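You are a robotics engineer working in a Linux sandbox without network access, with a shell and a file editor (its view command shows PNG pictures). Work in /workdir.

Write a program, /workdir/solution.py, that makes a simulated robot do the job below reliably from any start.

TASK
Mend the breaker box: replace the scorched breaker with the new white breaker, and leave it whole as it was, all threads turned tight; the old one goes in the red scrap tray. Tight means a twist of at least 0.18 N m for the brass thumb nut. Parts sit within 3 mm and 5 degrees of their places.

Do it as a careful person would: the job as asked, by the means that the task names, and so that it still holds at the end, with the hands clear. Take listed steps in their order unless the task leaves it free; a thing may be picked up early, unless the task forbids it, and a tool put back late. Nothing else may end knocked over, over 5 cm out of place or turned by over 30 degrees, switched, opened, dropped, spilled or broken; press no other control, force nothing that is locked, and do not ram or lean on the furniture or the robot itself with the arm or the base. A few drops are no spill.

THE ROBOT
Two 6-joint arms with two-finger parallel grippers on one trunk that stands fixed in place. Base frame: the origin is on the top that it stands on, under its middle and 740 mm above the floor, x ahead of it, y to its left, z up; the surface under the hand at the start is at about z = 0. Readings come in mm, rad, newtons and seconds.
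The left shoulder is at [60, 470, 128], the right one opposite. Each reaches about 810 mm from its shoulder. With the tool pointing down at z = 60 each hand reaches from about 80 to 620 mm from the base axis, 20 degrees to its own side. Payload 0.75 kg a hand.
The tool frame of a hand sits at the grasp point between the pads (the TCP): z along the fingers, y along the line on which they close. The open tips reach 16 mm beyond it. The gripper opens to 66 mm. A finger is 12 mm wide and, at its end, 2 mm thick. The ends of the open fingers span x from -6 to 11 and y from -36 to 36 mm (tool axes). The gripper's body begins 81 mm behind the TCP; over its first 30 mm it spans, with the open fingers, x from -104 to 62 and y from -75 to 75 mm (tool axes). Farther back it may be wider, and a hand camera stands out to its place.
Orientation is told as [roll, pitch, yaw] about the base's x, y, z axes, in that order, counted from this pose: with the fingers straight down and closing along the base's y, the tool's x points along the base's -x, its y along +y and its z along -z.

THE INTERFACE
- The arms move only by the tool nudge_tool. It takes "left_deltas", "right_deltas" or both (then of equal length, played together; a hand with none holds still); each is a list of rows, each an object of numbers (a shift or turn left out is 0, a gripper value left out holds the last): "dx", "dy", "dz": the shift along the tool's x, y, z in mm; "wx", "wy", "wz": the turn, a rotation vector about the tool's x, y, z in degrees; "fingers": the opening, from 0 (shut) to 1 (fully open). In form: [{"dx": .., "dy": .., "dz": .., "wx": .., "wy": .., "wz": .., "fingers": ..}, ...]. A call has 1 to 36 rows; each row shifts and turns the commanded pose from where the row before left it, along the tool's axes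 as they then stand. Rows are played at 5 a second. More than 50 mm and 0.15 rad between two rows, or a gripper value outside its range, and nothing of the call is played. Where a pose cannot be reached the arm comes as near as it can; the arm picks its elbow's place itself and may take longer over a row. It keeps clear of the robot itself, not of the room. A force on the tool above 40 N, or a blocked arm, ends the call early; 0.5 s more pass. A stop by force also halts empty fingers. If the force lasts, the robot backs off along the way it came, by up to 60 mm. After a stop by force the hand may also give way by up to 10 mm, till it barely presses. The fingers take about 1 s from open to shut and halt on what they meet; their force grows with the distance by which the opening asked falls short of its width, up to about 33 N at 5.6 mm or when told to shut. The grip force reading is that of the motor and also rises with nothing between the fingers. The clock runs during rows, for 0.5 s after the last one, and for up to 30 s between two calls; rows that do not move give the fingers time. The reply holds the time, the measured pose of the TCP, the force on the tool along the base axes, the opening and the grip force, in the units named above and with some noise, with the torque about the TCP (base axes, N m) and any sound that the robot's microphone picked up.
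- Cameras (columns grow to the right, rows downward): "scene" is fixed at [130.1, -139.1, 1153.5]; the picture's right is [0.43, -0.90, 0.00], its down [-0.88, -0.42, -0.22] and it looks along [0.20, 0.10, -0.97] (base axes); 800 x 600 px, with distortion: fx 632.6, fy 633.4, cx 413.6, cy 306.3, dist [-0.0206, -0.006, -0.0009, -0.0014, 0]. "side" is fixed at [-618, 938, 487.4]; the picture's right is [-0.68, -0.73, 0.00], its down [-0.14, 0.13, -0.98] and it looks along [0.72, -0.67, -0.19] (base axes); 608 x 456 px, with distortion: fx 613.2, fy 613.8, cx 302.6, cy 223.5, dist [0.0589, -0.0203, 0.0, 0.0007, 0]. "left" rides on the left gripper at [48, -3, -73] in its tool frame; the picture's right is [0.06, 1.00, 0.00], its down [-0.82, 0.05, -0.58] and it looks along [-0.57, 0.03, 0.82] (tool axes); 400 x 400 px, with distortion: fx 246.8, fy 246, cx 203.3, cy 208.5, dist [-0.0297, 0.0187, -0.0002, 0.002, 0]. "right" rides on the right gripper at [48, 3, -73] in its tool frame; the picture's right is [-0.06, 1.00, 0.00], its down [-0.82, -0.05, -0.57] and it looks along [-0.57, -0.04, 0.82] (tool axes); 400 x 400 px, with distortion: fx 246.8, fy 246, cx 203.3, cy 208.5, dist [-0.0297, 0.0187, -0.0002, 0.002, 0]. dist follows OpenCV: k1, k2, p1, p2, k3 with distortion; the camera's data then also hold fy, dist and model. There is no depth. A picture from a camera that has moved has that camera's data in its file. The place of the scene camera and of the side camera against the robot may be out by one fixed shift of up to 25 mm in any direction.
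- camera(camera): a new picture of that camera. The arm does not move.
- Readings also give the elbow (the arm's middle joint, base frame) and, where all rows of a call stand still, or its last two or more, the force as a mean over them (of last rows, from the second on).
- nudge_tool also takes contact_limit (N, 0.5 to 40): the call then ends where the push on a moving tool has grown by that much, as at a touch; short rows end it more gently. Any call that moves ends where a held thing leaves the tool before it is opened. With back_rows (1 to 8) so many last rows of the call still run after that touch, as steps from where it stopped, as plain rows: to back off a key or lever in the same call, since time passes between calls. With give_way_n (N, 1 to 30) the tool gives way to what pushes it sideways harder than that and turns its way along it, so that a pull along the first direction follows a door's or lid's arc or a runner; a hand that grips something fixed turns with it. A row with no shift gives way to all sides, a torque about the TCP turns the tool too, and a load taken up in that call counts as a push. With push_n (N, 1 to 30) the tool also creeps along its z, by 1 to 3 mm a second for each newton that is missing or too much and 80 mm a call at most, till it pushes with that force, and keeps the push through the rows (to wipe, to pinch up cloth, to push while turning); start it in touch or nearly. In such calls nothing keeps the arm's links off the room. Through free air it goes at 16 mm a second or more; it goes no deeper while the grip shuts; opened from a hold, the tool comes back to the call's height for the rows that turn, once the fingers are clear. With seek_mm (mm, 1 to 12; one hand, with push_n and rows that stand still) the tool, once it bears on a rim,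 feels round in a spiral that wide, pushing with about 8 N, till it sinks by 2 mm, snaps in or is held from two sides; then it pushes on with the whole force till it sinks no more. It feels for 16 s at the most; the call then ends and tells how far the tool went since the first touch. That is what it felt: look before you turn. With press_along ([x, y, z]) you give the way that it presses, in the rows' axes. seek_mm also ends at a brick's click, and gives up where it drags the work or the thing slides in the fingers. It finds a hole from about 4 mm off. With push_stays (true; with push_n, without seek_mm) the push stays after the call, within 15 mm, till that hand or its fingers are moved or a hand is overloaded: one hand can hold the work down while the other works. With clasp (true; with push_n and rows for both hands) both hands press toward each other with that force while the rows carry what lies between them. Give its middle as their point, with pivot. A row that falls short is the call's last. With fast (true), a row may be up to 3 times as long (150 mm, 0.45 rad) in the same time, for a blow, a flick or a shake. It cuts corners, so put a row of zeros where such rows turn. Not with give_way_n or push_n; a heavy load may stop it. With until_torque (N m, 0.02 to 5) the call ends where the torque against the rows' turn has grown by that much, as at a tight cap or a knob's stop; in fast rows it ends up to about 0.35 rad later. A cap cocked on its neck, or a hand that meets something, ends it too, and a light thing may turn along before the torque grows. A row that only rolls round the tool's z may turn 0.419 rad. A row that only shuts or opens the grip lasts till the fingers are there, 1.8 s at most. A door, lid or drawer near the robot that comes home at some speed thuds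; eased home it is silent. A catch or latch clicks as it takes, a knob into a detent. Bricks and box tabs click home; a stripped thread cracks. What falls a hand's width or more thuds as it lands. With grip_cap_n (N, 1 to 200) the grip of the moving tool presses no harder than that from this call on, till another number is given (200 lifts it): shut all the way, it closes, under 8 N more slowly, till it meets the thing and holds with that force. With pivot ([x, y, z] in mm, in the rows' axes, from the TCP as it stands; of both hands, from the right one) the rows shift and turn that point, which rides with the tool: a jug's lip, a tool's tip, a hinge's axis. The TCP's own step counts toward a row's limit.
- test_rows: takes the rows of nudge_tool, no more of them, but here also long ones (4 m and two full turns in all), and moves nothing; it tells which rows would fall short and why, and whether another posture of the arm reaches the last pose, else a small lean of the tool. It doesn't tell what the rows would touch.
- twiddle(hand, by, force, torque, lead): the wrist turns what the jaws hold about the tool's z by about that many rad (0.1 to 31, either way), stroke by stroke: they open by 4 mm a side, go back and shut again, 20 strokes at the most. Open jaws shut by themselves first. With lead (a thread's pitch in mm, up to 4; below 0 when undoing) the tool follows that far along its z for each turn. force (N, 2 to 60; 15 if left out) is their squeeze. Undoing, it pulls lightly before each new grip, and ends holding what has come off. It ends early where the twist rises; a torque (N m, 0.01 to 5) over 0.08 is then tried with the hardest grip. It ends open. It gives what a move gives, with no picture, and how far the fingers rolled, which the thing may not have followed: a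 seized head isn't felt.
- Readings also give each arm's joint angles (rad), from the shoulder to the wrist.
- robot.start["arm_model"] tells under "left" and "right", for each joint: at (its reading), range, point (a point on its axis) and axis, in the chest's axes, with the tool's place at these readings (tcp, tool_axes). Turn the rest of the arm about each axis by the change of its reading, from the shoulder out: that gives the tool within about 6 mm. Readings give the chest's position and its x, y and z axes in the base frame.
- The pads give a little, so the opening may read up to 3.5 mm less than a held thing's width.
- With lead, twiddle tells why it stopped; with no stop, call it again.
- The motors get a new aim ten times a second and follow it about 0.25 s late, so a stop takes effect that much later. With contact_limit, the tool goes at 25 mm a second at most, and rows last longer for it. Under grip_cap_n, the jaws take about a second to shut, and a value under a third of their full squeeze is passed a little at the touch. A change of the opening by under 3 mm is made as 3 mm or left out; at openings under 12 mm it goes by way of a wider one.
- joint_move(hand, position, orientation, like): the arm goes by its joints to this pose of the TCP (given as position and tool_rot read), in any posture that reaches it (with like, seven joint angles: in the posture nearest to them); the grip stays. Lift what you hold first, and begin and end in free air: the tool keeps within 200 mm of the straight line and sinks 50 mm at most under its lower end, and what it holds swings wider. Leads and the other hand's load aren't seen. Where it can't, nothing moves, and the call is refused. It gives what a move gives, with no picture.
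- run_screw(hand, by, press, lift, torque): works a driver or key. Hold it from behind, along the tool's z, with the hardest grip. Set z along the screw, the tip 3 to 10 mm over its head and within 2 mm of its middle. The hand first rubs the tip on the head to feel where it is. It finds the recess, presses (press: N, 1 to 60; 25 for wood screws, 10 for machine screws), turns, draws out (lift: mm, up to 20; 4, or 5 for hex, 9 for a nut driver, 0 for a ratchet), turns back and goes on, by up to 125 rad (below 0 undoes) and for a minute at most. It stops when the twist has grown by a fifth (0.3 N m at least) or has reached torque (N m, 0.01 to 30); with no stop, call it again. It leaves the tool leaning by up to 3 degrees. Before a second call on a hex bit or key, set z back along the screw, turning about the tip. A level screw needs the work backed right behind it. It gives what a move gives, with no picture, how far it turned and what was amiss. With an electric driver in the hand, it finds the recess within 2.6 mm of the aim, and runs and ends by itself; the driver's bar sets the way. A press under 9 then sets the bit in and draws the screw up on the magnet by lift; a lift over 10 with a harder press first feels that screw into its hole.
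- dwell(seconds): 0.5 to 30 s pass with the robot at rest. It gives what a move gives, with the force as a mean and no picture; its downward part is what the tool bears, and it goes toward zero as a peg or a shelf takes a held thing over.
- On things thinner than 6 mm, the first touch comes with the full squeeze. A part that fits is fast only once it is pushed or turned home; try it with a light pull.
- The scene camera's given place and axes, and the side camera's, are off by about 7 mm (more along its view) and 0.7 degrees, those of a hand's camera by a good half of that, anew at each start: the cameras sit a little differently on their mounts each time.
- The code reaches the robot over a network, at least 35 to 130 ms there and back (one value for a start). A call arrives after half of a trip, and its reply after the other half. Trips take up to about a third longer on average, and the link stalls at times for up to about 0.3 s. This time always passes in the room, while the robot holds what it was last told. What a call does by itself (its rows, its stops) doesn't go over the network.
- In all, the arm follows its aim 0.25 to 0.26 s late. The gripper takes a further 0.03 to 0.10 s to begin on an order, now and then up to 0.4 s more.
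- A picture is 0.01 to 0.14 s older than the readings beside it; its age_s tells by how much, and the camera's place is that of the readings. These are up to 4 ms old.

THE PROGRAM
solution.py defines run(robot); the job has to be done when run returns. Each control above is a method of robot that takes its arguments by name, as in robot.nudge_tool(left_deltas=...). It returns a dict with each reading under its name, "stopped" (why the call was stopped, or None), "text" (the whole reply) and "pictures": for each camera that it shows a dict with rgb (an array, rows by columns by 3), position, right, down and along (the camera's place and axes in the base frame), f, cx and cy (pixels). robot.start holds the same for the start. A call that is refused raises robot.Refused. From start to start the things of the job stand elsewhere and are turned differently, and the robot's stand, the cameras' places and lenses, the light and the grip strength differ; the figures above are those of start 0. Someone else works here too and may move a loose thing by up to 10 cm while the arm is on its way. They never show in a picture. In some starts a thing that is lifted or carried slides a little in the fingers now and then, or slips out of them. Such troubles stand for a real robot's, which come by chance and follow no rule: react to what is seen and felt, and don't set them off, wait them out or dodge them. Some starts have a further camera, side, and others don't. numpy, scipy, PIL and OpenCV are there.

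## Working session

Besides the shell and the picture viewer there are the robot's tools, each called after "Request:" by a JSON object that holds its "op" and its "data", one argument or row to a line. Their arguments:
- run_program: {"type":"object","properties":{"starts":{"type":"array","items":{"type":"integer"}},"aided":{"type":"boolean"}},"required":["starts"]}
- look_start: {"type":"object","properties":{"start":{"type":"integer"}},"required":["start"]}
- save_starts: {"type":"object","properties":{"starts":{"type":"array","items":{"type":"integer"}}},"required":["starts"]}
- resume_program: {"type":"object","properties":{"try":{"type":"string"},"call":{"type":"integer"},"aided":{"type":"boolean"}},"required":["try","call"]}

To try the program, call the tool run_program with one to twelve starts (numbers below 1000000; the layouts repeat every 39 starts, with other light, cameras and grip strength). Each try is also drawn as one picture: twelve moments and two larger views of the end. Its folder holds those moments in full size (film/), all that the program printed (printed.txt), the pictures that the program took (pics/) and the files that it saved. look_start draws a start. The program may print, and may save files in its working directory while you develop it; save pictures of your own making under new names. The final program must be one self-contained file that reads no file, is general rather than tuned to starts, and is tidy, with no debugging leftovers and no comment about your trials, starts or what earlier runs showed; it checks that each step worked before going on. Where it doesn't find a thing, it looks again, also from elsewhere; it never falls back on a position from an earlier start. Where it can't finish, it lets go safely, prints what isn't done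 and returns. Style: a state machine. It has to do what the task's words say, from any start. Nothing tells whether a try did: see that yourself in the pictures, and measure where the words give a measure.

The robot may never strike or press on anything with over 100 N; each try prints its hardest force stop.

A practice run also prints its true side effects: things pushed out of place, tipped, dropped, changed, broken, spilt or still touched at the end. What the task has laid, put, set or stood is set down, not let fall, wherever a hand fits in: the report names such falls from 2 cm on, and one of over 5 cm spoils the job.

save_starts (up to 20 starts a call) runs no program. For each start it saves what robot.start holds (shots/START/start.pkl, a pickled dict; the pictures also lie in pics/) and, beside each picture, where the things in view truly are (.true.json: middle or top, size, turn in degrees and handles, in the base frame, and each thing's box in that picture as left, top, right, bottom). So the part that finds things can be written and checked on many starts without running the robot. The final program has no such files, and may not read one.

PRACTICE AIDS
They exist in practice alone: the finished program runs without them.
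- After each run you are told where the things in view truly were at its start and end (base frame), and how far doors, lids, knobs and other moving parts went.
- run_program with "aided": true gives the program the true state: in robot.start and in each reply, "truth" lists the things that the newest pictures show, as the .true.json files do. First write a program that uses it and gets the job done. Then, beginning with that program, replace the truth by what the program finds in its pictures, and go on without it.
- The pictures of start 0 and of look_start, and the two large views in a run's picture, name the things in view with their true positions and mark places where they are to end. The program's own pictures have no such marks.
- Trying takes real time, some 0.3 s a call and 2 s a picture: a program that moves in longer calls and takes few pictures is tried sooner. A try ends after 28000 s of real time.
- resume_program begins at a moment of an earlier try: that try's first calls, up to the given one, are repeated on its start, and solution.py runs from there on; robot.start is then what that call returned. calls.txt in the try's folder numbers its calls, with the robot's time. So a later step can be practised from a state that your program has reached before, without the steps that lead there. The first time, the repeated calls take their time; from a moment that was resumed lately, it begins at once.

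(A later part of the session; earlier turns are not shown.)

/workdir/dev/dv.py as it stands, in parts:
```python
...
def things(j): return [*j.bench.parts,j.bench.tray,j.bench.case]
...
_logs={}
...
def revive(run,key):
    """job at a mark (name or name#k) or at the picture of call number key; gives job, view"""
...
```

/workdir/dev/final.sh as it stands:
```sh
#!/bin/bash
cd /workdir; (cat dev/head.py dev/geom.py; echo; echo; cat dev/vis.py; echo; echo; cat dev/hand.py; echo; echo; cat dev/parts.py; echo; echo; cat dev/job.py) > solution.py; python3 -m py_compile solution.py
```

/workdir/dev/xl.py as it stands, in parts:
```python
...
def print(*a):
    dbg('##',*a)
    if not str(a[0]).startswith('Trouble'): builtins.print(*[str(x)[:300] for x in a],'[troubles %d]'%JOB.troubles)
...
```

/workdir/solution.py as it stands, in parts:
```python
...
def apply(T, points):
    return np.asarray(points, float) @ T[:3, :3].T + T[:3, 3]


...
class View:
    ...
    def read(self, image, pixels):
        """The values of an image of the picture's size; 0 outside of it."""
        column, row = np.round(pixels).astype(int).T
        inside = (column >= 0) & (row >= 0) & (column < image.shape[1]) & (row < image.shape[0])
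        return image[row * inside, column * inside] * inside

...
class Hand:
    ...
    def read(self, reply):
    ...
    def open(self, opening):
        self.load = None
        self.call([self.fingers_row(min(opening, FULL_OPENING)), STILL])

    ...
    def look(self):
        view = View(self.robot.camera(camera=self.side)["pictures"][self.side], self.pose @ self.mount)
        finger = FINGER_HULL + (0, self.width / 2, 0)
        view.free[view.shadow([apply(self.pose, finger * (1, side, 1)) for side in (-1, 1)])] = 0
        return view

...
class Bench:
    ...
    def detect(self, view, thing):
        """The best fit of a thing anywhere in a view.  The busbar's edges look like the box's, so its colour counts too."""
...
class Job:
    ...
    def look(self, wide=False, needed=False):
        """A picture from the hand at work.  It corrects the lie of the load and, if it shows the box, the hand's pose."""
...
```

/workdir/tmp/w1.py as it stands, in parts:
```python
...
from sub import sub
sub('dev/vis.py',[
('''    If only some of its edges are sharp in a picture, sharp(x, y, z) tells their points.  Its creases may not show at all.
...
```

```bash
cd /workdir; sed -i "s#sub('dev/#sub('#" tmp/w1.py; python3 tmp/w1.py; dev/final.sh; awk 'length>120{print FILENAME":"FNR": "length": "$0}' solution.py; timeout 300 python3 tmp/q4.py; cat dev/dv.py | head -60
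```

```text
029_start108 park:busbar: spot [175.8  -8.9   0. ] tilt 6 hand 2 0.0s  =>  spot [175.6  -8.9   0. ] tilt 6 hand 2
029_start109 park:busbar: spot [180.7  -7.    0. ] tilt 6 hand 2 0.0s  =>  spot [180.5  -7.    0. ] tilt 6 hand 2
029_start112 park:busbar: spot [185.3  -7.7   0. ] tilt 6 hand 2 0.0s  =>  spot [185.1  -7.7   0. ] tilt 6 hand 2
029_start116 park:busbar: spot [182.8  -6.2   0. ] tilt 6 hand 2 0.0s  =>  spot [182.6  -6.2   0. ] tilt 6 hand 2
029_start117 park:busbar: spot [177.9  -1.2   0. ] tilt 6 hand 5 0.0s  =>  spot [177.7  -1.2   0. ] tilt 6 hand 5
029_start118 park:busbar: spot [180.7  -8.2   0. ] tilt 6 hand 1 0.0s  =>  spot [180.5  -8.2   0. ] tilt 6 hand 1
029_start119 park:busbar: spot [178.3  -6.4   0. ] tilt 6 hand 2 0.0s  =>  spot [178.1  -6.4   0. ] tilt 6 hand 2
029_start119 take:busbar: grip right lean -28 False open 53.0 tilt 2 yaw 0 0.7s  =>  grip right lean -20 False open 53.0 tilt 6 yaw 0
029_start119 park:busbar: spot [178.3  -6.4   0. ] tilt 6 hand 27 0.0s  =>  spot [177.8  33.6   0. ] tilt 6 hand 27
029_start119 take:busbar: ## Trouble: the busbar cannot be gripped as it lies.  =>  the busbar cannot be gripped as it lies
029_start119 take:busbar: ## Trouble: the busbar cannot be gripped as it lies.  =>  grip right lean 104 False open 46.0 tilt 25 yaw 3
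029_start119 take:busbar: ## Trouble: the busbar cannot be gripped as it lies.  =>  grip right lean 100 False open 46.0 tilt 9 yaw 2
029_start119 take:busbar: ## Trouble: the busbar cannot be gripped as it lies.  =>  grip right lean 108 False open 46.0 tilt 17 yaw 3
029_start119 take:busbar: ## Trouble: the busbar cannot be gripped as it lies.  =>  grip right lean 104 False open 46.0 tilt 18 yaw 3
029_start119 take:busbar: ## Trouble: the busbar cannot be gripped as it lies.  =>  grip right lean 100 False open 46.0 tilt 20 yaw 2
029_start119 take:busbar: ## Trouble: the busbar cannot be gripped as it lies.  =>  the busbar cannot be gripped as it lies
029_start119 take:busbar: ## Trouble: the busbar cannot be gripped as it lies.  =>  the busbar cannot be gripped as it lies
029_start119 take:busbar: ## Trouble: the busbar cannot be gripped as it lies.  =>  the busbar cannot be gripped as it lies
029_start119 take:busbar: ## Trouble: the busbar cannot be gripped as it lies.  =>  grip right lean 104 False open 46.0 tilt 17 yaw 2
029_start119 take:busbar: ## Trouble: the busbar cannot be gripped as it lies.  =>  grip right lean 108 False open 46.0 tilt 16 yaw 3
029_start119 take:busbar: ## Trouble: the busbar cannot be gripped as it lies.  =>  grip right lean 104 False open 46.0 tilt 17 yaw 2
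029_start119 take:busbar: ## Trouble: the busbar cannot be gripped as it lies.  =>  grip right lean 108 False open 46.0 tilt 15 yaw 3
029_start119 take:busbar: ## Trouble: the busbar cannot be gripped as it lies.  =>  grip right lean 100 False open 46.0 tilt 20 yaw 2
029_start119 take:busbar: ## Trouble: the busbar cannot be gripped as it lies.  =>  grip right lean 100 False open 46.0 tilt 19 yaw 2
029_start119 take:busbar: ## Trouble: the busbar cannot be gripped as it lies.  =>  grip right lean 108 False open 46.0 tilt 14 yaw 3
029_start119 take:busbar: ## Trouble: the busbar cannot be gripped as it lies.  =>  grip right lean 100 False open 46.0 tilt 18 yaw 2
029_start119 take:busbar: ## Trouble: the busbar cannot be gripped as it lies.  =>  grip right lean 104 False open 46.0 tilt 22 yaw 3
029_start119 take:busbar: ## Trouble: the busbar cannot be gripped as it lies.  =>  grip right lean 108 False open 46.0 tilt 16 yaw 3
029_start119 take:busbar: ## Trouble: the busbar cannot be gripped as it lies.  =>  grip right lean 100 False open 46.0 tilt 20 yaw 2
029_start120 park:busbar: spot [176.6  -4.1   0. ] tilt 6 hand 2 0.0s  =>  spot [176.4  -4.1   0. ] tilt 6 hand 2
029_start121 park:busbar: spot [179.9   1.4   0. ] tilt 6 hand 4 0.0s  =>  spot [179.7   1.4   0. ] tilt 6 hand 4
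029_start122 park:busbar: spot [180.6   0.2   0. ] tilt 6 hand 5 0.0s  =>  spot [180.4   0.2   0. ] tilt 6 hand 5
029_start123 park:busbar: spot [185.5 -13.    0. ] tilt 6 hand 2 0.0s  =>  spot [185.3 -13.    0. ] tilt 6 hand 2
029_start124 park:busbar: spot [179.5  -7.7   0. ] tilt 6 hand 2 0.0s  =>  spot [179.3  -7.7   0. ] tilt 6 hand 2
034_start127 take:busbar: grip right lean -20 False open 53.0 tilt 1 yaw -0 0.5s  =>  grip right lean -16 False open 53.0 tilt 3 yaw -0
034_start134 take:busbar: grip right lean -24 False open 53.0 tilt 0 yaw -0 0.5s  =>  grip right lean -20 False open 53.0 tilt 4 yaw -0
# dev helpers
import sys,pickle,os,glob,time
for _f in ('head','geom','vis','hand','parts','job'): exec(open(f'/workdir/dev/{_f}.py').read())
np.set_printoptions(precision=1,suppress=True,linewidth=200)
def tw(T): v=to_twist(T); return np.r_[v[:3],np.degrees(v[3:])]
def rd(rep,side): return pose(rep[side+'_position'],Rotation.from_euler('xyz',rep[side+'_tool_rot']).as_matrix()@TOOL_DOWN)
def shots(path):
    log=pickle.load(open(path,'rb')); last=log[0]['rep']; out=[]
    for i,l in enumerate(log[1:],1):
        if l['name']=='camera':
            side=l['kw']['camera']
            out.append(dict(i=i,side=side,tag=l.get('tag'),pic=l['rep']['pictures'][side],rep=last,truth=l['rep'].get('truth')))
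        elif 'left_position' in l['rep']: last=l['rep']
    return out
def handview(s,mount,T=None):
    T=rd(s['rep'],s['side']) if T is None else T; v=View(s['pic'],T@mount); w=s['rep'][s['side']+'_grip_width']
    v.free[v.shadow([apply(T,(FINGER_HULL+(0,w/2,0))*(1,k,1)) for k in(-1,1)])]=0; return v
def draw(view,items,sc=2,rot=True,txt='',others=()):
    im=(255*(view.smooth[...,::-1]/255.)**.7).astype(np.uint8); im=cv2.resize(im,None,fx=sc,fy=sc,interpolation=cv2.INTER_CUBIC)
    for k,(solid,T) in enumerate(items):
        if T is None: continue
        o=Outline(view,solid,T,[x for j,x in enumerate(items) if j!=k and x[1] is not None]+list(others))
        if len(o.points)==0: continue
        px,n,off,w=o.edges(view,T,2); ok=((np.abs(off)<.9)&(w>.1)).any(1)
        for u,g in zip(px,ok): cv2.circle(im,tuple(int(round(((v+.5)*sc-.5)*16)) for v in u),16 if sc>1.3 else 10,(0,255,0) if g else (255,0,255),-1,cv2.LINE_AA,4)
    if rot and im.shape[0]==im.shape[1]: im=cv2.rotate(im,cv2.ROTATE_180)
    cv2.putText(im,txt,(4,16),0,.5,(0,255,255),1); return im
def mont(ims,cols,out='/workdir/tmp/a.png'):
    h=max(i.shape[0] for i in ims); w=max(i.shape[1] for i in ims)
    ims=[cv2.copyMakeBorder(i,0,h-i.shape[0],0,w-i.shape[1],0) for i in ims]
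    while len(ims)%cols: ims.append(np.zeros_like(ims[0]))
    cv2.imwrite(out,np.vstack([np.hstack(ims[i:i+cols]) for i in range(0,len(ims),cols)]))
ATTR=('place','seat','last_seen','astray','done','loosened','misses','tried')
def things(j): return [*j.bench.parts,j.bench.tray,j.bench.case]
class _R: pass
_logs={}
def logof(run):
    if run not in _logs: _logs[run]=(pickle.load(open('/workdir/runs/%s/log.pkl'%run,'rb')),pickle.load(open('/workdir/runs/%s/marks.pkl'%run,'rb')))
    return _logs[run]
def revive(run,key):
    """job at a mark (name or name#k) or at the picture of call number key; gives job, view"""
    log,marks=logof(run); r=_R(); r.start={**marks[0][3],**log[0]['rep']}; j=Job(r); base=marks[0][1]
    if isinstance(key,str): nm,_,k=key.partition('#'); blob=[m for m in marks if m[0]==nm][int(k or 0)][2]
    else: blob=log[key-base]['snap']
    th,hs,d,side,part=pickle.loads(blob); by={t.name:t for t in things(j)}
    for n,a in th.items(): by[n].__dict__.update(a)
    for s,H in j.hands.items(): H.__dict__.update(hs[s]); H.load=by.get(H.load); H.grip=H.grip and Grip(*H.grip)
    j.__dict__.update(d); j.hand=j.hands[side]; j.part=by.get(part)
    if isinstance(key,str): return j,None
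    r.camera=lambda camera: log[key-base]['rep']; return j,j.hand.look()
def overlay(run,key,sc=1.5,fix=True):
    j,v=revive(run,key)
    if fix:
        try: v=j.look(wide=True)
        except Trouble: pass
    return draw(v,j.bench.scene()[1:]+j.hand.carried,sc,txt='%s %d'%(run,key))
def raw(run,key,sc=1.5):
    log,marks=logof(run); p=list(log[key-marks[0][1]]['rep']['pictures'].values())[0]
    return draw(View(p),[],sc,txt='%s %d'%(run,key))
```

```bash
cd /workdir; cat > tmp/sm.py <<'EOF'
import os; os.environ['OMP_NUM_THREADS']='1'
exec(open('/workdir/dev/dv.py').read())
import re
for run in ('040_start150','040_start152'):
    txt=open('/workdir/runs/%s/dbg.txt'%run).read()
    ms=re.findall(r'^   (\d+) detect (.*?) (\d\.\d\d \d+ .*)$',txt,re.M)
    seen=set()
    for n,name,rest in ms:
        if name in seen: continue
        seen.add(name)
        j,v=revive(run,int(n))
        for t in things(j):
            t.__dict__.setdefault('tried',[])
        v=j.look(wide=True); th=next(t for t in things(j) if t.name==name)
        f=j.bench.detect(v,th); print(run,n,name,rest[:70],'=>','%.2f %d'%(f.share,f.count),None if f.pose is None else apply(f.pose,th.middle))
    _logs.clear()
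EOF
timeout 300 python3 tmp/sm.py; grep -n "dbg\|pickle\|truth\|open(" solution.py | grep -v "hand.open\|self.open\|def open"; md5sum solution.py; cp solution.py dev/old/final_041.py
```

```text
040_start150 26 breaker box 0.86 250 (array([327.8, -90. ,  50.8]), 4, 2)  4.8s => 0.86 250 [327.8 -90.   50.8]
040_start150 34 new breaker 0.88 286 (array([ 263.8, -232.1,   48.6]), 174, 1) [([266.0, -237.0, 4 => 0.88 286 [ 263.8 -232.1   48.6]
040_start150 42 scrap tray 1.00 140 (array([ 394.6, -303.8,   28.6]), 11, 0) [([397.0, -308.0, 30 => 1.00 140 [ 394.6 -303.8   28.6]
040_start150 208 cover 0.94 384 (array([317.2, -90.7,  67.6]), -1, 0) [([318.0, -95.0, 67.0], => 0.94 384 [317.2 -90.7  67.6]
040_start150 385 busbar 0.78 71 (array([201.6, -45.2,  18.6]), 1, 94) [([202.0, -50.0, 19.0],  => 0.78 71 [201.6 -45.2  18.6]
040_start152 26 breaker box 0.83 333 (array([327.9, -37.7,  54.7]), 0, 3)  6.3s => 0.83 333 [327.9 -37.7  54.7]
040_start152 34 new breaker 0.95 269 (array([457.3, -60.7,  46.7]), 127, 0) [([460.0, -67.0, 49.0] => 0.95 269 [457.3 -60.7  46.7]
040_start152 42 scrap tray 1.00 140 (array([ 323.6, -261.3,   23.8]), -27, 1) [([324.0, -267.0, 3 => 1.00 140 [ 323.6 -261.3   23.8]
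040_start152 210 cover 0.48 374 (array([256.7, -51.7,  85.2]), 3, 31) [([256.0, -51.0, 71.0], => 0.48 374 [256.7 -51.7  85.2]
040_start152 410 busbar 0.92 97 (array([113.9,  13.6,   6.9]), -27, 96) [([116.0, 6.0, 7.0], - => 0.92 97 [113.9  13.6   6.9]
3cead9368bc9e1b40c2b77d553616aec  solution.py
```

Request:
{"op": "run_program", "data": {
  "starts": [212,213,214,215,216,217,218,219,220,221,222,223],
  "aided": false
}}

```text
start 212: the program ran to its end; ended at 1158 s after 860 calls; force stops 0; side effects: none; picture: runs/041_start212/film.png
truly, at the start (base frame, mm): grey breaker cover middle [318.0, -45.0, 67.0], turned -90.0 degrees; grey main switch middle [318.0, -9.0, 57.0], turned -90.0 degrees; new white breaker middle [465.0, -121.0, 49.0], turned -110.0 degrees; cream lighting breaker middle [318.0, -81.0, 57.0], turned -90.0 degrees; orange busbar middle [349.0, -45.0, 70.0], turned -90.0 degrees; brass thumb nut middle [318.0, 36.0, 81.0], turned -90.0 degrees; brass thumb nut middle [318.0, -126.0, 81.0], turned -90.0 degrees; scorched breaker middle [318.0, -45.0, 57.0], turned -90.0 degrees; red scrap tray inside top [374.0, -293.0, 16.0], turned -10.0 degrees; wooden breaker case middle [318.0, -45.0, 51.0], turned -90.0 degrees; red scrap tray middle [374.0, -293.0, 30.0], turned -10.0 degrees; teal kit board middle [358.0, -45.0, 19.0], turned -90.0 degrees; breaker box leaflet middle [636.0, -320.0, 133.0], turned -90.0 degrees; fuse board leaflet middle [636.0, 120.0, 133.0], turned -90.0 degrees
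truly, at the end (base frame, mm): grey breaker cover middle [318.0, -46.0, 67.0], turned -90.0 degrees; grey main switch middle [318.0, -10.0, 57.0], turned -90.0 degrees; new white breaker middle [318.0, -46.0, 57.0], turned -90.0 degrees; cream lighting breaker middle [318.0, -82.0, 57.0], turned -90.0 degrees; orange busbar middle [349.0, -46.0, 70.0], turned -90.0 degrees; brass thumb nut middle [318.0, 35.0, 81.0], turned -34.0 degrees; brass thumb nut middle [318.0, -127.0, 81.0], turned -53.0 degrees; scorched breaker middle [371.0, -293.0, 53.0], turned -90.0 degrees; red scrap tray inside top [374.0, -293.0, 16.0], turned -10.0 degrees; red scrap tray middle [374.0, -293.0, 30.0], turned -10.0 degrees; breaker box leaflet middle [636.0, -320.0, 133.0], turned -90.0 degrees; stock carton middle [100.0, -770.0, 440.0], turned -180.0 degrees
The breaker box is mended.

start 213: the program ran to its end; ended at 1200 s after 841 calls; force stops 0; side effects: none; picture: runs/041_start213/film.png
truly, at the start (base frame, mm): grey breaker cover middle [318.0, -45.0, 67.0], turned -90.0 degrees; grey main switch middle [318.0, -9.0, 57.0], turned -90.0 degrees; new white breaker middle [446.0, -188.0, 49.0], turned 108.0 degrees; cream lighting breaker middle [318.0, -81.0, 57.0], turned -90.0 degrees; orange busbar middle [349.0, -45.0, 70.0], turned -90.0 degrees; brass thumb nut middle [318.0, 36.0, 81.0], turned -90.0 degrees; brass thumb nut middle [318.0, -126.0, 81.0], turned -90.0 degrees; scorched breaker middle [318.0, -45.0, 57.0], turned -90.0 degrees; red scrap tray inside top [428.0, -365.0, 16.0], turned -90.0 degrees; wooden breaker case middle [318.0, -45.0, 51.0], turned -90.0 degrees; teal kit board middle [358.0, -45.0, 19.0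], turned -90.0 degrees; red scrap tray middle [428.0, -365.0, 30.0], turned -90.0 degrees; breaker box leaflet middle [636.0, -320.0, 133.0], turned -90.0 degrees; fuse board leaflet middle [636.0, 120.0, 133.0], turned -90.0 degrees
truly, at the end (base frame, mm): grey breaker cover middle [317.0, -43.0, 67.0], turned -90.0 degrees; grey main switch middle [317.0, -8.0, 57.0], turned -90.0 degrees; new white breaker middle [317.0, -44.0, 57.0], turned -90.0 degrees; cream lighting breaker middle [317.0, -80.0, 57.0], turned -90.0 degrees; orange busbar middle [348.0, -44.0, 70.0], turned -90.0 degrees; brass thumb nut middle [317.0, 37.0, 81.0], turned -70.0 degrees; brass thumb nut middle [317.0, -125.0, 81.0], turned -43.0 degrees; scorched breaker middle [426.0, -364.0, 53.0], turned -90.0 degrees; green t-shirt middle [277.0, 507.0, 29.0], its own corners (two of the hem, then the upper outer ends) [[191.0, 506.0, 6.0], [275.0, 474.0, 18.0], [254.0, 606.0, 5.0], [261.0, 433.0, 5.0]], the middle of its top edge [343.0, 594.0, 7.0], 19% lying open; blue wash tub middle [404.0, 510.0, 25.0], turned -90.0 degrees; red scrap tray middle [428.0, -365.0, 30.0], turned -90.0 degrees; grey t-shirt middle [497.0, 507.0, 29.0], its own corners (two of the hem, then the upper outer ends) [[411.0, 506.0, 6.0], [495.0, 474.0, 18.0], [474.0, 606.0, 5.0], [481.0, 433.0, 5.0]], the middle of its top edge [563.0, 594.0, 7.0], 19% lying open; breaker box leaflet middle [636.0, -320.0, 133.0], turned -90.0 degrees; stock carton middle [100.0, -770.0, 440.0], turned -180.0 degrees; 6 A stock carton lid middle [100.0, -763.0, 472.0], turned to -0.0 degrees (shut 0.0, open 170.0)
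truly, parts that move: 6 A stock carton lid turns from 0 (shut) to 170 (open) degrees: -0 at the start, -0 to -0 on the way, -0 at the end
The breaker box is mended.

start 214: the program ran to its end; ended at 1191 s after 838 calls; force stops 0; side effects: none; picture: runs/041_start214/film.png
truly, at the start (base frame, mm): grey breaker cover middle [318.0, -45.0, 67.0], turned -90.0 degrees; grey main switch middle [318.0, -9.0, 57.0], turned -90.0 degrees; new white breaker middle [294.0, -241.0, 49.0], turned 152.0 degrees; cream lighting breaker middle [318.0, -81.0, 57.0], turned -90.0 degrees; orange busbar middle [349.0, -45.0, 70.0], turned -90.0 degrees; brass thumb nut middle [318.0, 36.0, 81.0], turned -90.0 degrees; brass thumb nut middle [318.0, -126.0, 81.0], turned -90.0 degrees; scorched breaker middle [318.0, -45.0, 57.0], turned -90.0 degrees; red scrap tray inside top [428.0, -365.0, 16.0], turned -90.0 degrees; wooden breaker case middle [318.0, -45.0, 51.0], turned -90.0 degrees; teal kit board middle [358.0, -45.0, 19.0], turned -90.0 degrees; red scrap tray middle [428.0, -365.0, 30.0], turned -90.0 degrees; fuse board leaflet middle [636.0, 120.0, 133.0], turned -90.0 degrees; breaker box leaflet middle [636.0, -320.0, 133.0], turned -90.0 degrees
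truly, at the end (base frame, mm): grey breaker cover middle [318.0, -45.0, 67.0], turned -90.0 degrees; grey main switch middle [317.0, -9.0, 57.0], turned -90.0 degrees; new white breaker middle [317.0, -45.0, 57.0], turned -90.0 degrees; cream lighting breaker middle [317.0, -81.0, 57.0], turned -90.0 degrees; orange busbar middle [348.0, -45.0, 70.0], turned -90.0 degrees; brass thumb nut middle [317.0, 36.0, 81.0], turned 7.0 degrees; brass thumb nut middle [317.0, -126.0, 81.0], turned -63.0 degrees; scorched breaker middle [427.0, -366.0, 53.0], turned -90.0 degrees; green t-shirt middle [277.0, 507.0, 29.0], its own corners (two of the hem, then the upper outer ends) [[191.0, 506.0, 6.0], [275.0, 474.0, 18.0], [254.0, 606.0, 5.0], [261.0, 433.0, 5.0]], the middle of its top edge [343.0, 594.0, 7.0], 19% lying open; blue wash tub middle [404.0, 510.0, 25.0], turned -90.0 degrees; red scrap tray middle [428.0, -365.0, 30.0], turned -90.0 degrees; grey t-shirt middle [497.0, 507.0, 29.0], its own corners (two of the hem, then the upper outer ends) [[411.0, 506.0, 6.0], [495.0, 474.0, 18.0], [474.0, 606.0, 5.0], [481.0, 433.0, 5.0]], the middle of its top edge [563.0, 594.0, 7.0], 19% lying open; breaker box leaflet middle [636.0, -320.0, 133.0], turned -90.0 degrees; stock carton middle [100.0, -770.0, 440.0], turned -180.0 degrees; 6 A stock carton lid middle [100.0, -763.0, 472.0], turned to -0.0 degrees (shut 0.0, open 170.0)
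truly, parts that move: 6 A stock carton lid turns from 0 (shut) to 170 (open) degrees: -0 at the start, -0 to -0 on the way, -0 at the end
Trouble: the left hand was stopped: stopped in row 7 (left hand): the held thing left the tool; the commanded pose is now the measured one.
The breaker box is mended.

start 215: the program ran to its end; ended at 1232 s after 881 calls; force stops 0; side effects: none; picture: runs/041_start215/film.png
truly, at the start (base frame, mm): grey breaker cover middle [318.0, -45.0, 67.0], turned -90.0 degrees; grey main switch middle [318.0, -9.0, 57.0], turned -90.0 degrees; new white breaker middle [241.0, -190.0, 49.0], turned -71.0 degrees; cream lighting breaker middle [318.0, -81.0, 57.0], turned -90.0 degrees; orange busbar middle [349.0, -45.0, 70.0], turned -90.0 degrees; brass thumb nut middle [318.0, 36.0, 81.0], turned -90.0 degrees; brass thumb nut middle [318.0, -126.0, 81.0], turned -90.0 degrees; scorched breaker middle [318.0, -45.0, 57.0], turned -90.0 degrees; red scrap tray inside top [428.0, -365.0, 16.0], turned -90.0 degrees; wooden breaker case middle [318.0, -45.0, 51.0], turned -90.0 degrees; red scrap tray middle [428.0, -365.0, 30.0], turned -90.0 degrees; teal kit board middle [358.0, -45.0, 19.0], turned -90.0 degrees; fuse board leaflet middle [636.0, 120.0, 133.0], turned -90.0 degrees; breaker box leaflet middle [636.0, -320.0, 133.0], turned -90.0 degrees
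truly, at the end (base frame, mm): grey breaker cover middle [318.0, -43.0, 67.0], turned -89.0 degrees; grey main switch middle [317.0, -8.0, 57.0], turned -89.0 degrees; new white breaker middle [317.0, -44.0, 57.0], turned -89.0 degrees; cream lighting breaker middle [318.0, -80.0, 57.0], turned -89.0 degrees; orange busbar middle [349.0, -43.0, 70.0], turned -89.0 degrees; brass thumb nut middle [317.0, 37.0, 81.0], turned -105.0 degrees; brass thumb nut middle [318.0, -125.0, 81.0], turned -50.0 degrees; scorched breaker middle [431.0, -366.0, 53.0], turned -90.0 degrees; red scrap tray inside top [428.0, -364.0, 16.0], turned -90.0 degrees; blue wash tub middle [404.0, 510.0, 25.0], turned -90.0 degrees; red scrap tray middle [428.0, -364.0, 30.0], turned -90.0 degrees; grey t-shirt middle [496.0, 507.0, 29.0], its own corners (two of the hem, then the upper outer ends) [[411.0, 506.0, 6.0], [494.0, 474.0, 18.0], [474.0, 607.0, 5.0], [481.0, 433.0, 5.0]], the middle of its top edge [563.0, 594.0, 7.0], 19% lying open; breaker box leaflet middle [636.0, -320.0, 133.0], turned -90.0 degrees; stock carton middle [100.0, -770.0, 440.0], turned -180.0 degrees; 6 A stock carton lid middle [100.0, -763.0, 472.0], turned to -0.0 degrees (shut 0.0, open 170.0)
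truly, parts that move: 6 A stock carton lid turns from 0 (shut) to 170 (open) degrees: -0 at the start, -0 to -0 on the way, -0 at the end
The breaker box is mended.

start 216: the program ran to its end; ended at 1134 s after 828 calls; force stops 0; side effects: none; picture: runs/041_start216/film.png
truly, at the start (base frame, mm): grey breaker cover middle [318.0, -45.0, 67.0], turned -90.0 degrees; grey main switch middle [318.0, -9.0, 57.0], turned -90.0 degrees; new white breaker middle [467.0, -87.0, 49.0], turned 113.0 degrees; cream lighting breaker middle [318.0, -81.0, 57.0], turned -90.0 degrees; orange busbar middle [349.0, -45.0, 70.0], turned -90.0 degrees; brass thumb nut middle [318.0, 36.0, 81.0], turned -90.0 degrees; brass thumb nut middle [318.0, -126.0, 81.0], turned -90.0 degrees; scorched breaker middle [318.0, -45.0, 57.0], turned -90.0 degrees; red scrap tray inside top [428.0, -365.0, 16.0], turned -90.0 degrees; blue wash tub middle [404.0, 510.0, 25.0], turned -90.0 degrees; grey t-shirt middle [497.0, 507.0, 29.0], its own corners (two of the hem, then the upper outer ends) [[411.0, 506.0, 6.0], [495.0, 474.0, 18.0], [474.0, 606.0, 5.0], [481.0, 433.0, 5.0]], the middle of its top edge [563.0, 594.0, 7.0], 19% lying open; green t-shirt middle [277.0, 507.0, 29.0], its own corners (two of the hem, then the upper outer ends) [[191.0, 506.0, 6.0], [275.0, 474.0, 18.0], [254.0, 606.0, 5.0], [261.0, 433.0, 5.0]], the middle of its top edge [343.0, 594.0, 7.0], 19% lying open; red scrap tray middle [428.0, -365.0, 30.0], turned -90.0 degrees; breaker box leaflet middle [636.0, -320.0, 133.0], turned -90.0 degrees; wooden breaker case middle [318.0, -45.0, 51.0], turned -90.0 degrees; teal kit board middle [358.0, -45.0, 19.0], turned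 -90.0 degrees
truly, at the end (base frame, mm): grey breaker cover middle [318.0, -45.0, 67.0], turned -90.0 degrees; grey main switch middle [317.0, -9.0, 57.0], turned -90.0 degrees; new white breaker middle [317.0, -45.0, 57.0], turned -90.0 degrees; cream lighting breaker middle [317.0, -81.0, 57.0], turned -90.0 degrees; orange busbar middle [348.0, -45.0, 70.0], turned -90.0 degrees; brass thumb nut middle [317.0, 36.0, 81.0], turned -103.0 degrees; brass thumb nut middle [317.0, -126.0, 81.0], turned -63.0 degrees; scorched breaker middle [427.0, -366.0, 53.0], turned -89.0 degrees; red scrap tray inside top [428.0, -365.0, 16.0], turned -90.0 degrees; red scrap tray middle [428.0, -365.0, 30.0], turned -90.0 degrees; blue wash tub middle [404.0, 510.0, 25.0], turned -90.0 degrees; breaker box leaflet middle [636.0, -320.0, 133.0], turned -90.0 degrees; stock carton middle [100.0, -770.0, 440.0], turned -180.0 degrees; 6 A stock carton lid middle [100.0, -763.0, 472.0], turned to -0.0 degrees (shut 0.0, open 170.0)
truly, parts that move: 6 A stock carton lid turns from 0 (shut) to 170 (open) degrees: -0 at the start, -0 to -0 on the way, -0 at the end
The breaker box is mended.

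start 217: the program ran to its end; ended at 1292 s after 887 calls; force stops 0; side effects: none; picture: runs/041_start217/film.png
truly, at the start (base frame, mm): grey breaker cover middle [318.0, -45.0, 67.0], turned -90.0 degrees; grey main switch middle [318.0, -9.0, 57.0], turned -90.0 degrees; new white breaker middle [302.0, -210.0, 49.0], turned -51.0 degrees; cream lighting breaker middle [318.0, -81.0, 57.0], turned -90.0 degrees; orange busbar middle [349.0, -45.0, 70.0], turned -90.0 degrees; brass thumb nut middle [318.0, 36.0, 81.0], turned -90.0 degrees; brass thumb nut middle [318.0, -126.0, 81.0], turned -90.0 degrees; scorched breaker middle [318.0, -45.0, 57.0], turned -90.0 degrees; red scrap tray inside top [428.0, -365.0, 16.0], turned -90.0 degrees; wooden breaker case middle [318.0, -45.0, 51.0], turned -90.0 degrees; teal kit board middle [358.0, -45.0, 19.0], turned -90.0 degrees; red scrap tray middle [428.0, -365.0, 30.0], turned -90.0 degrees; fuse board leaflet middle [636.0, 120.0, 133.0], turned -90.0 degrees; breaker box leaflet middle [636.0, -320.0, 133.0], turned -90.0 degrees
truly, at the end (base frame, mm): grey breaker cover middle [318.0, -45.0, 67.0], turned -91.0 degrees; grey main switch middle [319.0, -9.0, 57.0], turned -91.0 degrees; new white breaker middle [318.0, -45.0, 57.0], turned -91.0 degrees; cream lighting breaker middle [318.0, -81.0, 57.0], turned -91.0 degrees; orange busbar middle [350.0, -46.0, 70.0], turned -91.0 degrees; brass thumb nut middle [320.0, 36.0, 81.0], turned -44.0 degrees; brass thumb nut middle [317.0, -126.0, 81.0], turned -23.0 degrees; scorched breaker middle [427.0, -362.0, 53.0], turned -90.0 degrees; red scrap tray inside top [428.0, -365.0, 16.0], turned -90.0 degrees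; red scrap tray middle [428.0, -365.0, 30.0], turned -90.0 degrees; breaker box leaflet middle [636.0, -320.0, 133.0], turned -90.0 degrees; stock carton middle [100.0, -770.0, 440.0], turned -180.0 degrees
The breaker box is mended.

start 218: the program ran to its end; ended at 1302 s after 897 calls; force stops 0; side effects: none; picture: runs/041_start218/film.png
truly, at the start (base frame, mm): grey breaker cover middle [318.0, -45.0, 67.0], turned -90.0 degrees; grey main switch middle [318.0, -9.0, 57.0], turned -90.0 degrees; new white breaker middle [293.0, -206.0, 49.0], turned -32.0 degrees; cream lighting breaker middle [318.0, -81.0, 57.0], turned -90.0 degrees; orange busbar middle [349.0, -45.0, 70.0], turned -90.0 degrees; brass thumb nut middle [318.0, 36.0, 81.0], turned -90.0 degrees; brass thumb nut middle [318.0, -126.0, 81.0], turned -90.0 degrees; scorched breaker middle [318.0, -45.0, 57.0], turned -90.0 degrees; red scrap tray inside top [428.0, -365.0, 16.0], turned -90.0 degrees; red scrap tray middle [428.0, -365.0, 30.0], turned -90.0 degrees; grey t-shirt middle [496.0, 507.0, 29.0], its own corners (two of the hem, then the upper outer ends) [[411.0, 506.0, 6.0], [494.0, 474.0, 18.0], [474.0, 607.0, 5.0], [481.0, 433.0, 5.0]], the middle of its top edge [563.0, 594.0, 7.0], 19% lying open; blue wash tub middle [404.0, 510.0, 25.0], turned -90.0 degrees; green t-shirt middle [276.0, 507.0, 29.0], its own corners (two of the hem, then the upper outer ends) [[191.0, 506.0, 6.0], [274.0, 474.0, 18.0], [254.0, 607.0, 5.0], [261.0, 433.0, 5.0]], the middle of its top edge [343.0, 594.0, 7.0], 19% lying open; breaker box leaflet middle [636.0, -320.0, 133.0], turned -90.0 degrees; wooden breaker case middle [318.0, -45.0, 51.0], turned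 -90.0 degrees; teal kit board middle [358.0, -45.0, 19.0], turned -90.0 degrees
truly, at the end (base frame, mm): grey breaker cover middle [317.0, -45.0, 67.0], turned -89.0 degrees; grey main switch middle [317.0, -9.0, 57.0], turned -89.0 degrees; new white breaker middle [317.0, -45.0, 57.0], turned -89.0 degrees; cream lighting breaker middle [318.0, -81.0, 57.0], turned -89.0 degrees; orange busbar middle [349.0, -44.0, 70.0], turned -89.0 degrees; brass thumb nut middle [316.0, 36.0, 81.0], turned -137.0 degrees; brass thumb nut middle [318.0, -126.0, 81.0], turned 38.0 degrees; scorched breaker middle [427.0, -366.0, 53.0], turned -90.0 degrees; red scrap tray inside top [428.0, -365.0, 16.0], turned -90.0 degrees; green t-shirt middle [276.0, 507.0, 29.0], its own corners (two of the hem, then the upper outer ends) [[191.0, 506.0, 6.0], [274.0, 474.0, 18.0], [254.0, 607.0, 5.0], [261.0, 433.0, 5.0]], the middle of its top edge [343.0, 594.0, 7.0], 19% lying open; blue wash tub middle [404.0, 510.0, 25.0], turned -90.0 degrees; red scrap tray middle [428.0, -365.0, 30.0], turned -90.0 degrees; grey t-shirt middle [496.0, 507.0, 29.0], its own corners (two of the hem, then the upper outer ends) [[411.0, 506.0, 6.0], [494.0, 474.0, 18.0], [474.0, 607.0, 5.0], [481.0, 433.0, 5.0]], the middle of its top edge [563.0, 594.0, 7.0], 19% lying open; breaker box leaflet middle [636.0, -320.0, 133.0], turned -90.0 degrees; stock carton middle [100.0, -770.0, 440.0], turned -180.0 degrees; 6 A stock carton lid middle [100.0, -763.0, 472.0], turned to -0.0 degrees (shut 0.0, open 170.0)
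truly, parts that move: 6 A stock carton lid turns from 0 (shut) to 170 (open) degrees: -0 at the start, -0 to -0 on the way, -0 at the end
Trouble: the right thumb nut does not go into its place.
The breaker box is mended.

start 219: the program ran to its end; ended at 1219 s after 887 calls; force stops 0; side effects: none; picture: runs/041_start219/film.png
truly, at the start (base frame, mm): grey breaker cover middle [318.0, -45.0, 67.0], turned -90.0 degrees; grey main switch middle [318.0, -9.0, 57.0], turned -90.0 degrees; new white breaker middle [472.0, -223.0, 49.0], turned 13.0 degrees; cream lighting breaker middle [318.0, -81.0, 57.0], turned -90.0 degrees; orange busbar middle [349.0, -45.0, 70.0], turned -90.0 degrees; brass thumb nut middle [318.0, 36.0, 81.0], turned -90.0 degrees; brass thumb nut middle [318.0, -126.0, 81.0], turned -90.0 degrees; scorched breaker middle [318.0, -45.0, 57.0], turned -90.0 degrees; red scrap tray inside top [428.0, -365.0, 16.0], turned -90.0 degrees; wooden breaker case middle [318.0, -45.0, 51.0], turned -90.0 degrees; teal kit board middle [358.0, -45.0, 19.0], turned -90.0 degrees; red scrap tray middle [428.0, -365.0, 30.0], turned -90.0 degrees; fuse board leaflet middle [636.0, 120.0, 133.0], turned -90.0 degrees; breaker box leaflet middle [636.0, -320.0, 133.0], turned -90.0 degrees
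truly, at the end (base frame, mm): grey breaker cover middle [318.0, -45.0, 67.0], turned -90.0 degrees; grey main switch middle [318.0, -9.0, 57.0], turned -90.0 degrees; new white breaker middle [317.0, -45.0, 57.0], turned -90.0 degrees; cream lighting breaker middle [317.0, -81.0, 57.0], turned -90.0 degrees; orange busbar middle [349.0, -45.0, 70.0], turned -90.0 degrees; brass thumb nut middle [318.0, 36.0, 81.0], turned -139.0 degrees; brass thumb nut middle [317.0, -126.0, 81.0], turned 11.0 degrees; scorched breaker middle [427.0, -366.0, 53.0], turned -91.0 degrees; red scrap tray inside top [428.0, -365.0, 16.0], turned -90.0 degrees; green t-shirt middle [277.0, 507.0, 29.0], its own corners (two of the hem, then the upper outer ends) [[191.0, 506.0, 6.0], [275.0, 474.0, 18.0], [254.0, 606.0, 5.0], [261.0, 433.0, 5.0]], the middle of its top edge [343.0, 594.0, 7.0], 19% lying open; blue wash tub middle [404.0, 510.0, 25.0], turned -90.0 degrees; red scrap tray middle [428.0, -365.0, 30.0], turned -90.0 degrees; grey t-shirt middle [497.0, 507.0, 29.0], its own corners (two of the hem, then the upper outer ends) [[411.0, 506.0, 6.0], [495.0, 474.0, 18.0], [474.0, 606.0, 5.0], [481.0, 433.0, 5.0]], the middle of its top edge [563.0, 594.0, 7.0], 19% lying open; breaker box leaflet middle [636.0, -320.0, 133.0], turned -90.0 degrees; stock carton middle [100.0, -770.0, 440.0], turned -180.0 degrees; 6 A stock carton lid middle [100.0, -763.0, 472.0], turned to -0.0 degrees (shut 0.0, open 170.0)
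truly, parts that move: 6 A stock carton lid turns from 0 (shut) to 170 (open) degrees: -0 at the start, -0 to -0 on the way, -0 at the end
The breaker box is mended.

start 220: the program ran to its end; ended at 1194 s after 845 calls; force stops 0; side effects: none; picture: runs/041_start220/film.png
truly, at the start (base frame, mm): grey breaker cover middle [318.0, -45.0, 67.0], turned -90.0 degrees; grey main switch middle [318.0, -9.0, 57.0], turned -90.0 degrees; new white breaker middle [328.0, -218.0, 49.0], turned -102.0 degrees; cream lighting breaker middle [318.0, -81.0, 57.0], turned -90.0 degrees; orange busbar middle [349.0, -45.0, 70.0], turned -90.0 degrees; brass thumb nut middle [318.0, 36.0, 81.0], turned -90.0 degrees; brass thumb nut middle [318.0, -126.0, 81.0], turned -90.0 degrees; scorched breaker middle [318.0, -45.0, 57.0], turned -90.0 degrees; red scrap tray inside top [428.0, -365.0, 16.0], turned -90.0 degrees; wooden breaker case middle [318.0, -45.0, 51.0], turned -90.0 degrees; teal kit board middle [358.0, -45.0, 19.0], turned -90.0 degrees; red scrap tray middle [428.0, -365.0, 30.0], turned -90.0 degrees; fuse board leaflet middle [636.0, 120.0, 133.0], turned -90.0 degrees; breaker box leaflet middle [636.0, -320.0, 133.0], turned -90.0 degrees
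truly, at the end (base frame, mm): grey breaker cover middle [318.0, -43.0, 67.0], turned -90.0 degrees; grey main switch middle [317.0, -8.0, 57.0], turned -89.0 degrees; new white breaker middle [317.0, -44.0, 57.0], turned -89.0 degrees; cream lighting breaker middle [318.0, -80.0, 57.0], turned -90.0 degrees; orange busbar middle [349.0, -44.0, 70.0], turned -90.0 degrees; brass thumb nut middle [317.0, 37.0, 81.0], turned -82.0 degrees; brass thumb nut middle [318.0, -125.0, 81.0], turned -16.0 degrees; scorched breaker middle [426.0, -366.0, 53.0], turned -90.0 degrees; red scrap tray inside top [428.0, -365.0, 16.0], turned -90.0 degrees; red scrap tray middle [428.0, -365.0, 30.0], turned -90.0 degrees; breaker box leaflet middle [636.0, -320.0, 133.0], turned -90.0 degrees
The breaker box is mended.

start 221: the program ran to its end; ended at 1219 s after 857 calls; force stops 0; side effects: none; picture: runs/041_start221/film.png
truly, at the start (base frame, mm): grey breaker cover middle [318.0, -45.0, 67.0], turned -90.0 degrees; grey main switch middle [318.0, -9.0, 57.0], turned -90.0 degrees; new white breaker middle [443.0, -34.0, 49.0], turned 1.0 degrees; cream lighting breaker middle [318.0, -81.0, 57.0], turned -90.0 degrees; orange busbar middle [349.0, -45.0, 70.0], turned -90.0 degrees; brass thumb nut middle [318.0, 36.0, 81.0], turned -90.0 degrees; brass thumb nut middle [318.0, -126.0, 81.0], turned -90.0 degrees; scorched breaker middle [318.0, -45.0, 57.0], turned -90.0 degrees; red scrap tray inside top [371.0, -294.0, 16.0], turned -79.0 degrees; wooden breaker case middle [318.0, -45.0, 51.0], turned -90.0 degrees; teal kit board middle [358.0, -45.0, 19.0], turned -90.0 degrees; red scrap tray middle [371.0, -294.0, 30.0],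 turned -79.0 degrees; fuse board leaflet middle [636.0, 120.0, 133.0], turned -90.0 degrees; breaker box leaflet middle [636.0, -320.0, 133.0], turned -90.0 degrees
truly, at the end (base frame, mm): grey breaker cover middle [317.0, -44.0, 67.0], turned -90.0 degrees; grey main switch middle [317.0, -9.0, 57.0], turned -90.0 degrees; new white breaker middle [317.0, -45.0, 57.0], turned -90.0 degrees; cream lighting breaker middle [317.0, -81.0, 57.0], turned -90.0 degrees; orange busbar middle [348.0, -45.0, 70.0], turned -90.0 degrees; brass thumb nut middle [317.0, 36.0, 81.0], turned -28.0 degrees; brass thumb nut middle [317.0, -126.0, 81.0], turned -38.0 degrees; scorched breaker middle [372.0, -299.0, 53.0], turned -90.0 degrees; red scrap tray inside top [371.0, -294.0, 16.0], turned -79.0 degrees; blue wash tub middle [404.0, 510.0, 25.0], turned -90.0 degrees; red scrap tray middle [371.0, -294.0, 30.0], turned -79.0 degrees; grey t-shirt middle [496.0, 507.0, 29.0], its own corners (two of the hem, then the upper outer ends) [[411.0, 506.0, 6.0], [494.0, 474.0, 18.0], [474.0, 607.0, 5.0], [481.0, 433.0, 5.0]], the middle of its top edge [563.0, 594.0, 7.0], 19% lying open; breaker box leaflet middle [636.0, -320.0, 133.0], turned -90.0 degrees; stock carton middle [100.0, -770.0, 440.0], turned -180.0 degrees
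Trouble: the left hand was stopped: left hand out of reach, approached as far as the arm can.
The breaker box is mended.

start 222: the program ran to its end; ended at 1226 s after 854 calls; force stops 0; side effects: none; picture: runs/041_start222/film.png
truly, at the start (base frame, mm): grey breaker cover middle [318.0, -45.0, 67.0], turned -90.0 degrees; grey main switch middle [318.0, -9.0, 57.0], turned -90.0 degrees; new white breaker middle [267.0, -205.0, 49.0], turned 115.0 degrees; cream lighting breaker middle [318.0, -81.0, 57.0], turned -90.0 degrees; orange busbar middle [349.0, -45.0, 70.0], turned -90.0 degrees; brass thumb nut middle [318.0, 36.0, 81.0], turned -90.0 degrees; brass thumb nut middle [318.0, -126.0, 81.0], turned -90.0 degrees; scorched breaker middle [318.0, -45.0, 57.0], turned -90.0 degrees; red scrap tray inside top [422.0, -263.0, 16.0], turned -166.0 degrees; wooden breaker case middle [318.0, -45.0, 51.0], turned -90.0 degrees; teal kit board middle [358.0, -45.0, 19.0], turned -90.0 degrees; red scrap tray middle [422.0, -263.0, 30.0], turned -166.0 degrees; breaker box leaflet middle [636.0, -320.0, 133.0], turned -90.0 degrees; fuse board leaflet middle [636.0, 120.0, 133.0], turned -90.0 degrees
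truly, at the end (base frame, mm): grey breaker cover middle [318.0, -46.0, 67.0], turned -90.0 degrees; grey main switch middle [318.0, -10.0, 57.0], turned -90.0 degrees; new white breaker middle [317.0, -46.0, 57.0], turned -91.0 degrees; cream lighting breaker middle [317.0, -81.0, 57.0], turned -90.0 degrees; orange busbar middle [349.0, -46.0, 70.0], turned -91.0 degrees; brass thumb nut middle [318.0, 35.0, 81.0], turned -59.0 degrees; brass thumb nut middle [317.0, -127.0, 81.0], turned -43.0 degrees; scorched breaker middle [421.0, -265.0, 53.0], turned -90.0 degrees; red scrap tray inside top [422.0, -263.0, 16.0], turned -166.0 degrees; blue wash tub middle [404.0, 510.0, 25.0], turned -90.0 degrees; red scrap tray middle [422.0, -263.0, 30.0], turned -166.0 degrees; breaker box leaflet middle [636.0, -320.0, 133.0], turned -90.0 degrees; stock carton middle [100.0, -770.0, 440.0], turned -180.0 degrees
The breaker box is mended.

start 223: the program ran to its end; ended at 1194 s after 850 calls; force stops 0; side effects: none; picture: runs/041_start223/film.png
truly, at the start (base frame, mm): grey breaker cover middle [318.0, -45.0, 67.0], turned -90.0 degrees; grey main switch middle [318.0, -9.0, 57.0], turned -90.0 degrees; new white breaker middle [277.0, -220.0, 49.0], turned 159.0 degrees; cream lighting breaker middle [318.0, -81.0, 57.0], turned -90.0 degrees; orange busbar middle [349.0, -45.0, 70.0], turned -90.0 degrees; brass thumb nut middle [318.0, 36.0, 81.0], turned -90.0 degrees; brass thumb nut middle [318.0, -126.0, 81.0], turned -90.0 degrees; scorched breaker middle [318.0, -45.0, 57.0], turned -90.0 degrees; red scrap tray inside top [428.0, -365.0, 16.0], turned -90.0 degrees; wooden breaker case middle [318.0, -45.0, 51.0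], turned -90.0 degrees; teal kit board middle [358.0, -45.0, 19.0], turned -90.0 degrees; red scrap tray middle [428.0, -365.0, 30.0], turned -90.0 degrees; breaker box leaflet middle [636.0, -320.0, 133.0], turned -90.0 degrees; fuse board leaflet middle [636.0, 120.0, 133.0], turned -90.0 degrees
truly, at the end (base frame, mm): grey breaker cover middle [318.0, -45.0, 67.0], turned -90.0 degrees; grey main switch middle [317.0, -9.0, 57.0], turned -90.0 degrees; new white breaker middle [317.0, -45.0, 57.0], turned -90.0 degrees; cream lighting breaker middle [317.0, -81.0, 57.0], turned -90.0 degrees; orange busbar middle [349.0, -45.0, 70.0], turned -90.0 degrees; brass thumb nut middle [317.0, 36.0, 81.0], turned -17.0 degrees; brass thumb nut middle [317.0, -126.0, 81.0], turned -40.0 degrees; scorched breaker middle [427.0, -368.0, 53.0], turned -90.0 degrees; red scrap tray inside top [428.0, -365.0, 16.0], turned -90.0 degrees; green t-shirt middle [276.0, 507.0, 29.0], its own corners (two of the hem, then the upper outer ends) [[191.0, 506.0, 6.0], [274.0, 474.0, 18.0], [254.0, 607.0, 5.0], [261.0, 433.0, 5.0]], the middle of its top edge [343.0, 594.0, 7.0], 19% lying open; blue wash tub middle [404.0, 510.0, 25.0], turned -90.0 degrees; red scrap tray middle [428.0, -365.0, 30.0], turned -90.0 degrees; grey t-shirt middle [496.0, 507.0, 29.0], its own corners (two of the hem, then the upper outer ends) [[411.0, 506.0, 6.0], [494.0, 474.0, 18.0], [474.0, 607.0, 5.0], [481.0, 433.0, 5.0]], the middle of its top edge [563.0, 594.0, 7.0], 19% lying open; breaker box leaflet middle [636.0, -320.0, 133.0], turned -90.0 degrees; stock carton middle [100.0, -770.0, 440.0], turned -180.0 degrees; 6 A stock carton lid middle [100.0, -763.0, 472.0], turned to -0.0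 degrees (shut 0.0, open 170.0)
truly, parts that move: 6 A stock carton lid turns from 0 (shut) to 170 (open) degrees: -0 at the start, -0 to -0 on the way, -0 at the end
The breaker box is mended.
```

```bash
cd /workdir; ls runs/041_start214; ls runs/041_start214/film; head -c 1500 runs/041_start214/calls.txt; echo; tail -n 25 runs/041_start214/calls.txt | cut -c1-260; for s in 214 218 221; do grep -n -i "stopped\|left the\|out of reach" runs/041_start$s/calls.txt | cut -c1-250; done
```

```text
calls.txt
film
film.png
pics
printed.txt
solution.py
00_0s.png
01_29s.png
02_90s.png
03_130s.png
04_196s.png
05_273s.png
06_422s.png
07_584s.png
08_719s.png
09_842s.png
10_1057s.png
11_1191s.png
1 2.1 s nudge_tool
2 6.9 s nudge_tool
3 8.5 s nudge_tool
4 9.2 s nudge_tool
5 9.3 s camera
6 10.9 s nudge_tool
7 11.7 s nudge_tool
8 11.7 s camera
9 13.1 s nudge_tool
10 13.9 s nudge_tool
11 13.9 s camera
12 15.7 s nudge_tool
13 17.3 s nudge_tool
14 18.1 s nudge_tool
15 18.1 s camera
16 19.5 s nudge_tool
17 20.3 s nudge_tool
18 20.3 s camera
19 21.7 s nudge_tool
20 22.5 s nudge_tool
21 22.6 s camera
22 23.5 s camera
23 23.6 s camera
24 28.1 s nudge_tool
25 29.1 s nudge_tool
26 29.1 s camera
27 34.0 s nudge_tool
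28 35.0 s nudge_tool
29 35.1 s camera
30 43.0 s nudge_tool
31 43.1 s camera
32 46.6 s nudge_tool
33 47.5 s nudge_tool
34 47.6 s camera
35 61.1 s nudge_tool
36 62.0 s nudge_tool
37 62.1 s camera
38 78.4 s nudge_tool
39 78.5 s camera
40 80.8 s nudge_tool
41 81.8 s nudge_tool
42 81.8 s camera
43 84.7 s nudge_tool
44 85.7 s nudge_tool
45 85.7 s camera
46 89.8 s nudge_tool
47 94.0 s nudge_tool
48 95.4 s nudge_tool
49 95.5 s camera
50 97.9 s nudge_tool
51 98.0 s camera
52 99.2 s nudge_tool
53 100.0 s nudge_tool
54 101.3 s nudge_tool
55 103.5 s nudge_tool
56 104.9 s nudge_tool
57 108.2 s nudge_tool
58 112.2 s nudge_tool
59 114.0 s nudge_tool
60 117.4 s nudge_tool
61 121.3 s nudge_tool
62 122.9 s nudge_tool
63 126.3 s nudge_tool
64 130.3 s nudge_tool
65 131.8 s nudge_tool
66 135.2 s nudge_tool
67 139.2 s nudge_tool
68 139.9 s nudge_tool
69 141.5 s nudge_tool
70 144.9 s nudge_tool
71 148.9 s nudge_tool
72 149.6 s nudge_tool
73 151.2 s nudge_tool
74 154.6 s nudge_tool
75 158.5 s
814 1159.0 s nudge_tool
815 1159.1 s camera
816 1161.1 s nudge_tool
817 1161.9 s nudge_tool
818 1163.3 s nudge_tool
819 1164.4 s nudge_tool
820 1165.6 s nudge_tool
821 1166.8 s nudge_tool
822 1167.9 s nudge_tool
823 1169.1 s nudge_tool
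824 1170.3 s nudge_tool
825 1171.4 s nudge_tool
826 1172.6 s nudge_tool
827 1173.8 s nudge_tool
828 1174.9 s nudge_tool
829 1175.7 s nudge_tool
830 1176.9 s nudge_tool
831 1178.3 s nudge_tool
832 1180.0 s nudge_tool
833 1180.1 s camera
834 1184.7 s nudge_tool
835 1187.1 s nudge_tool
836 1188.5 s nudge_tool
837 1188.5 s camera
838 1191.2 s nudge_tool
```

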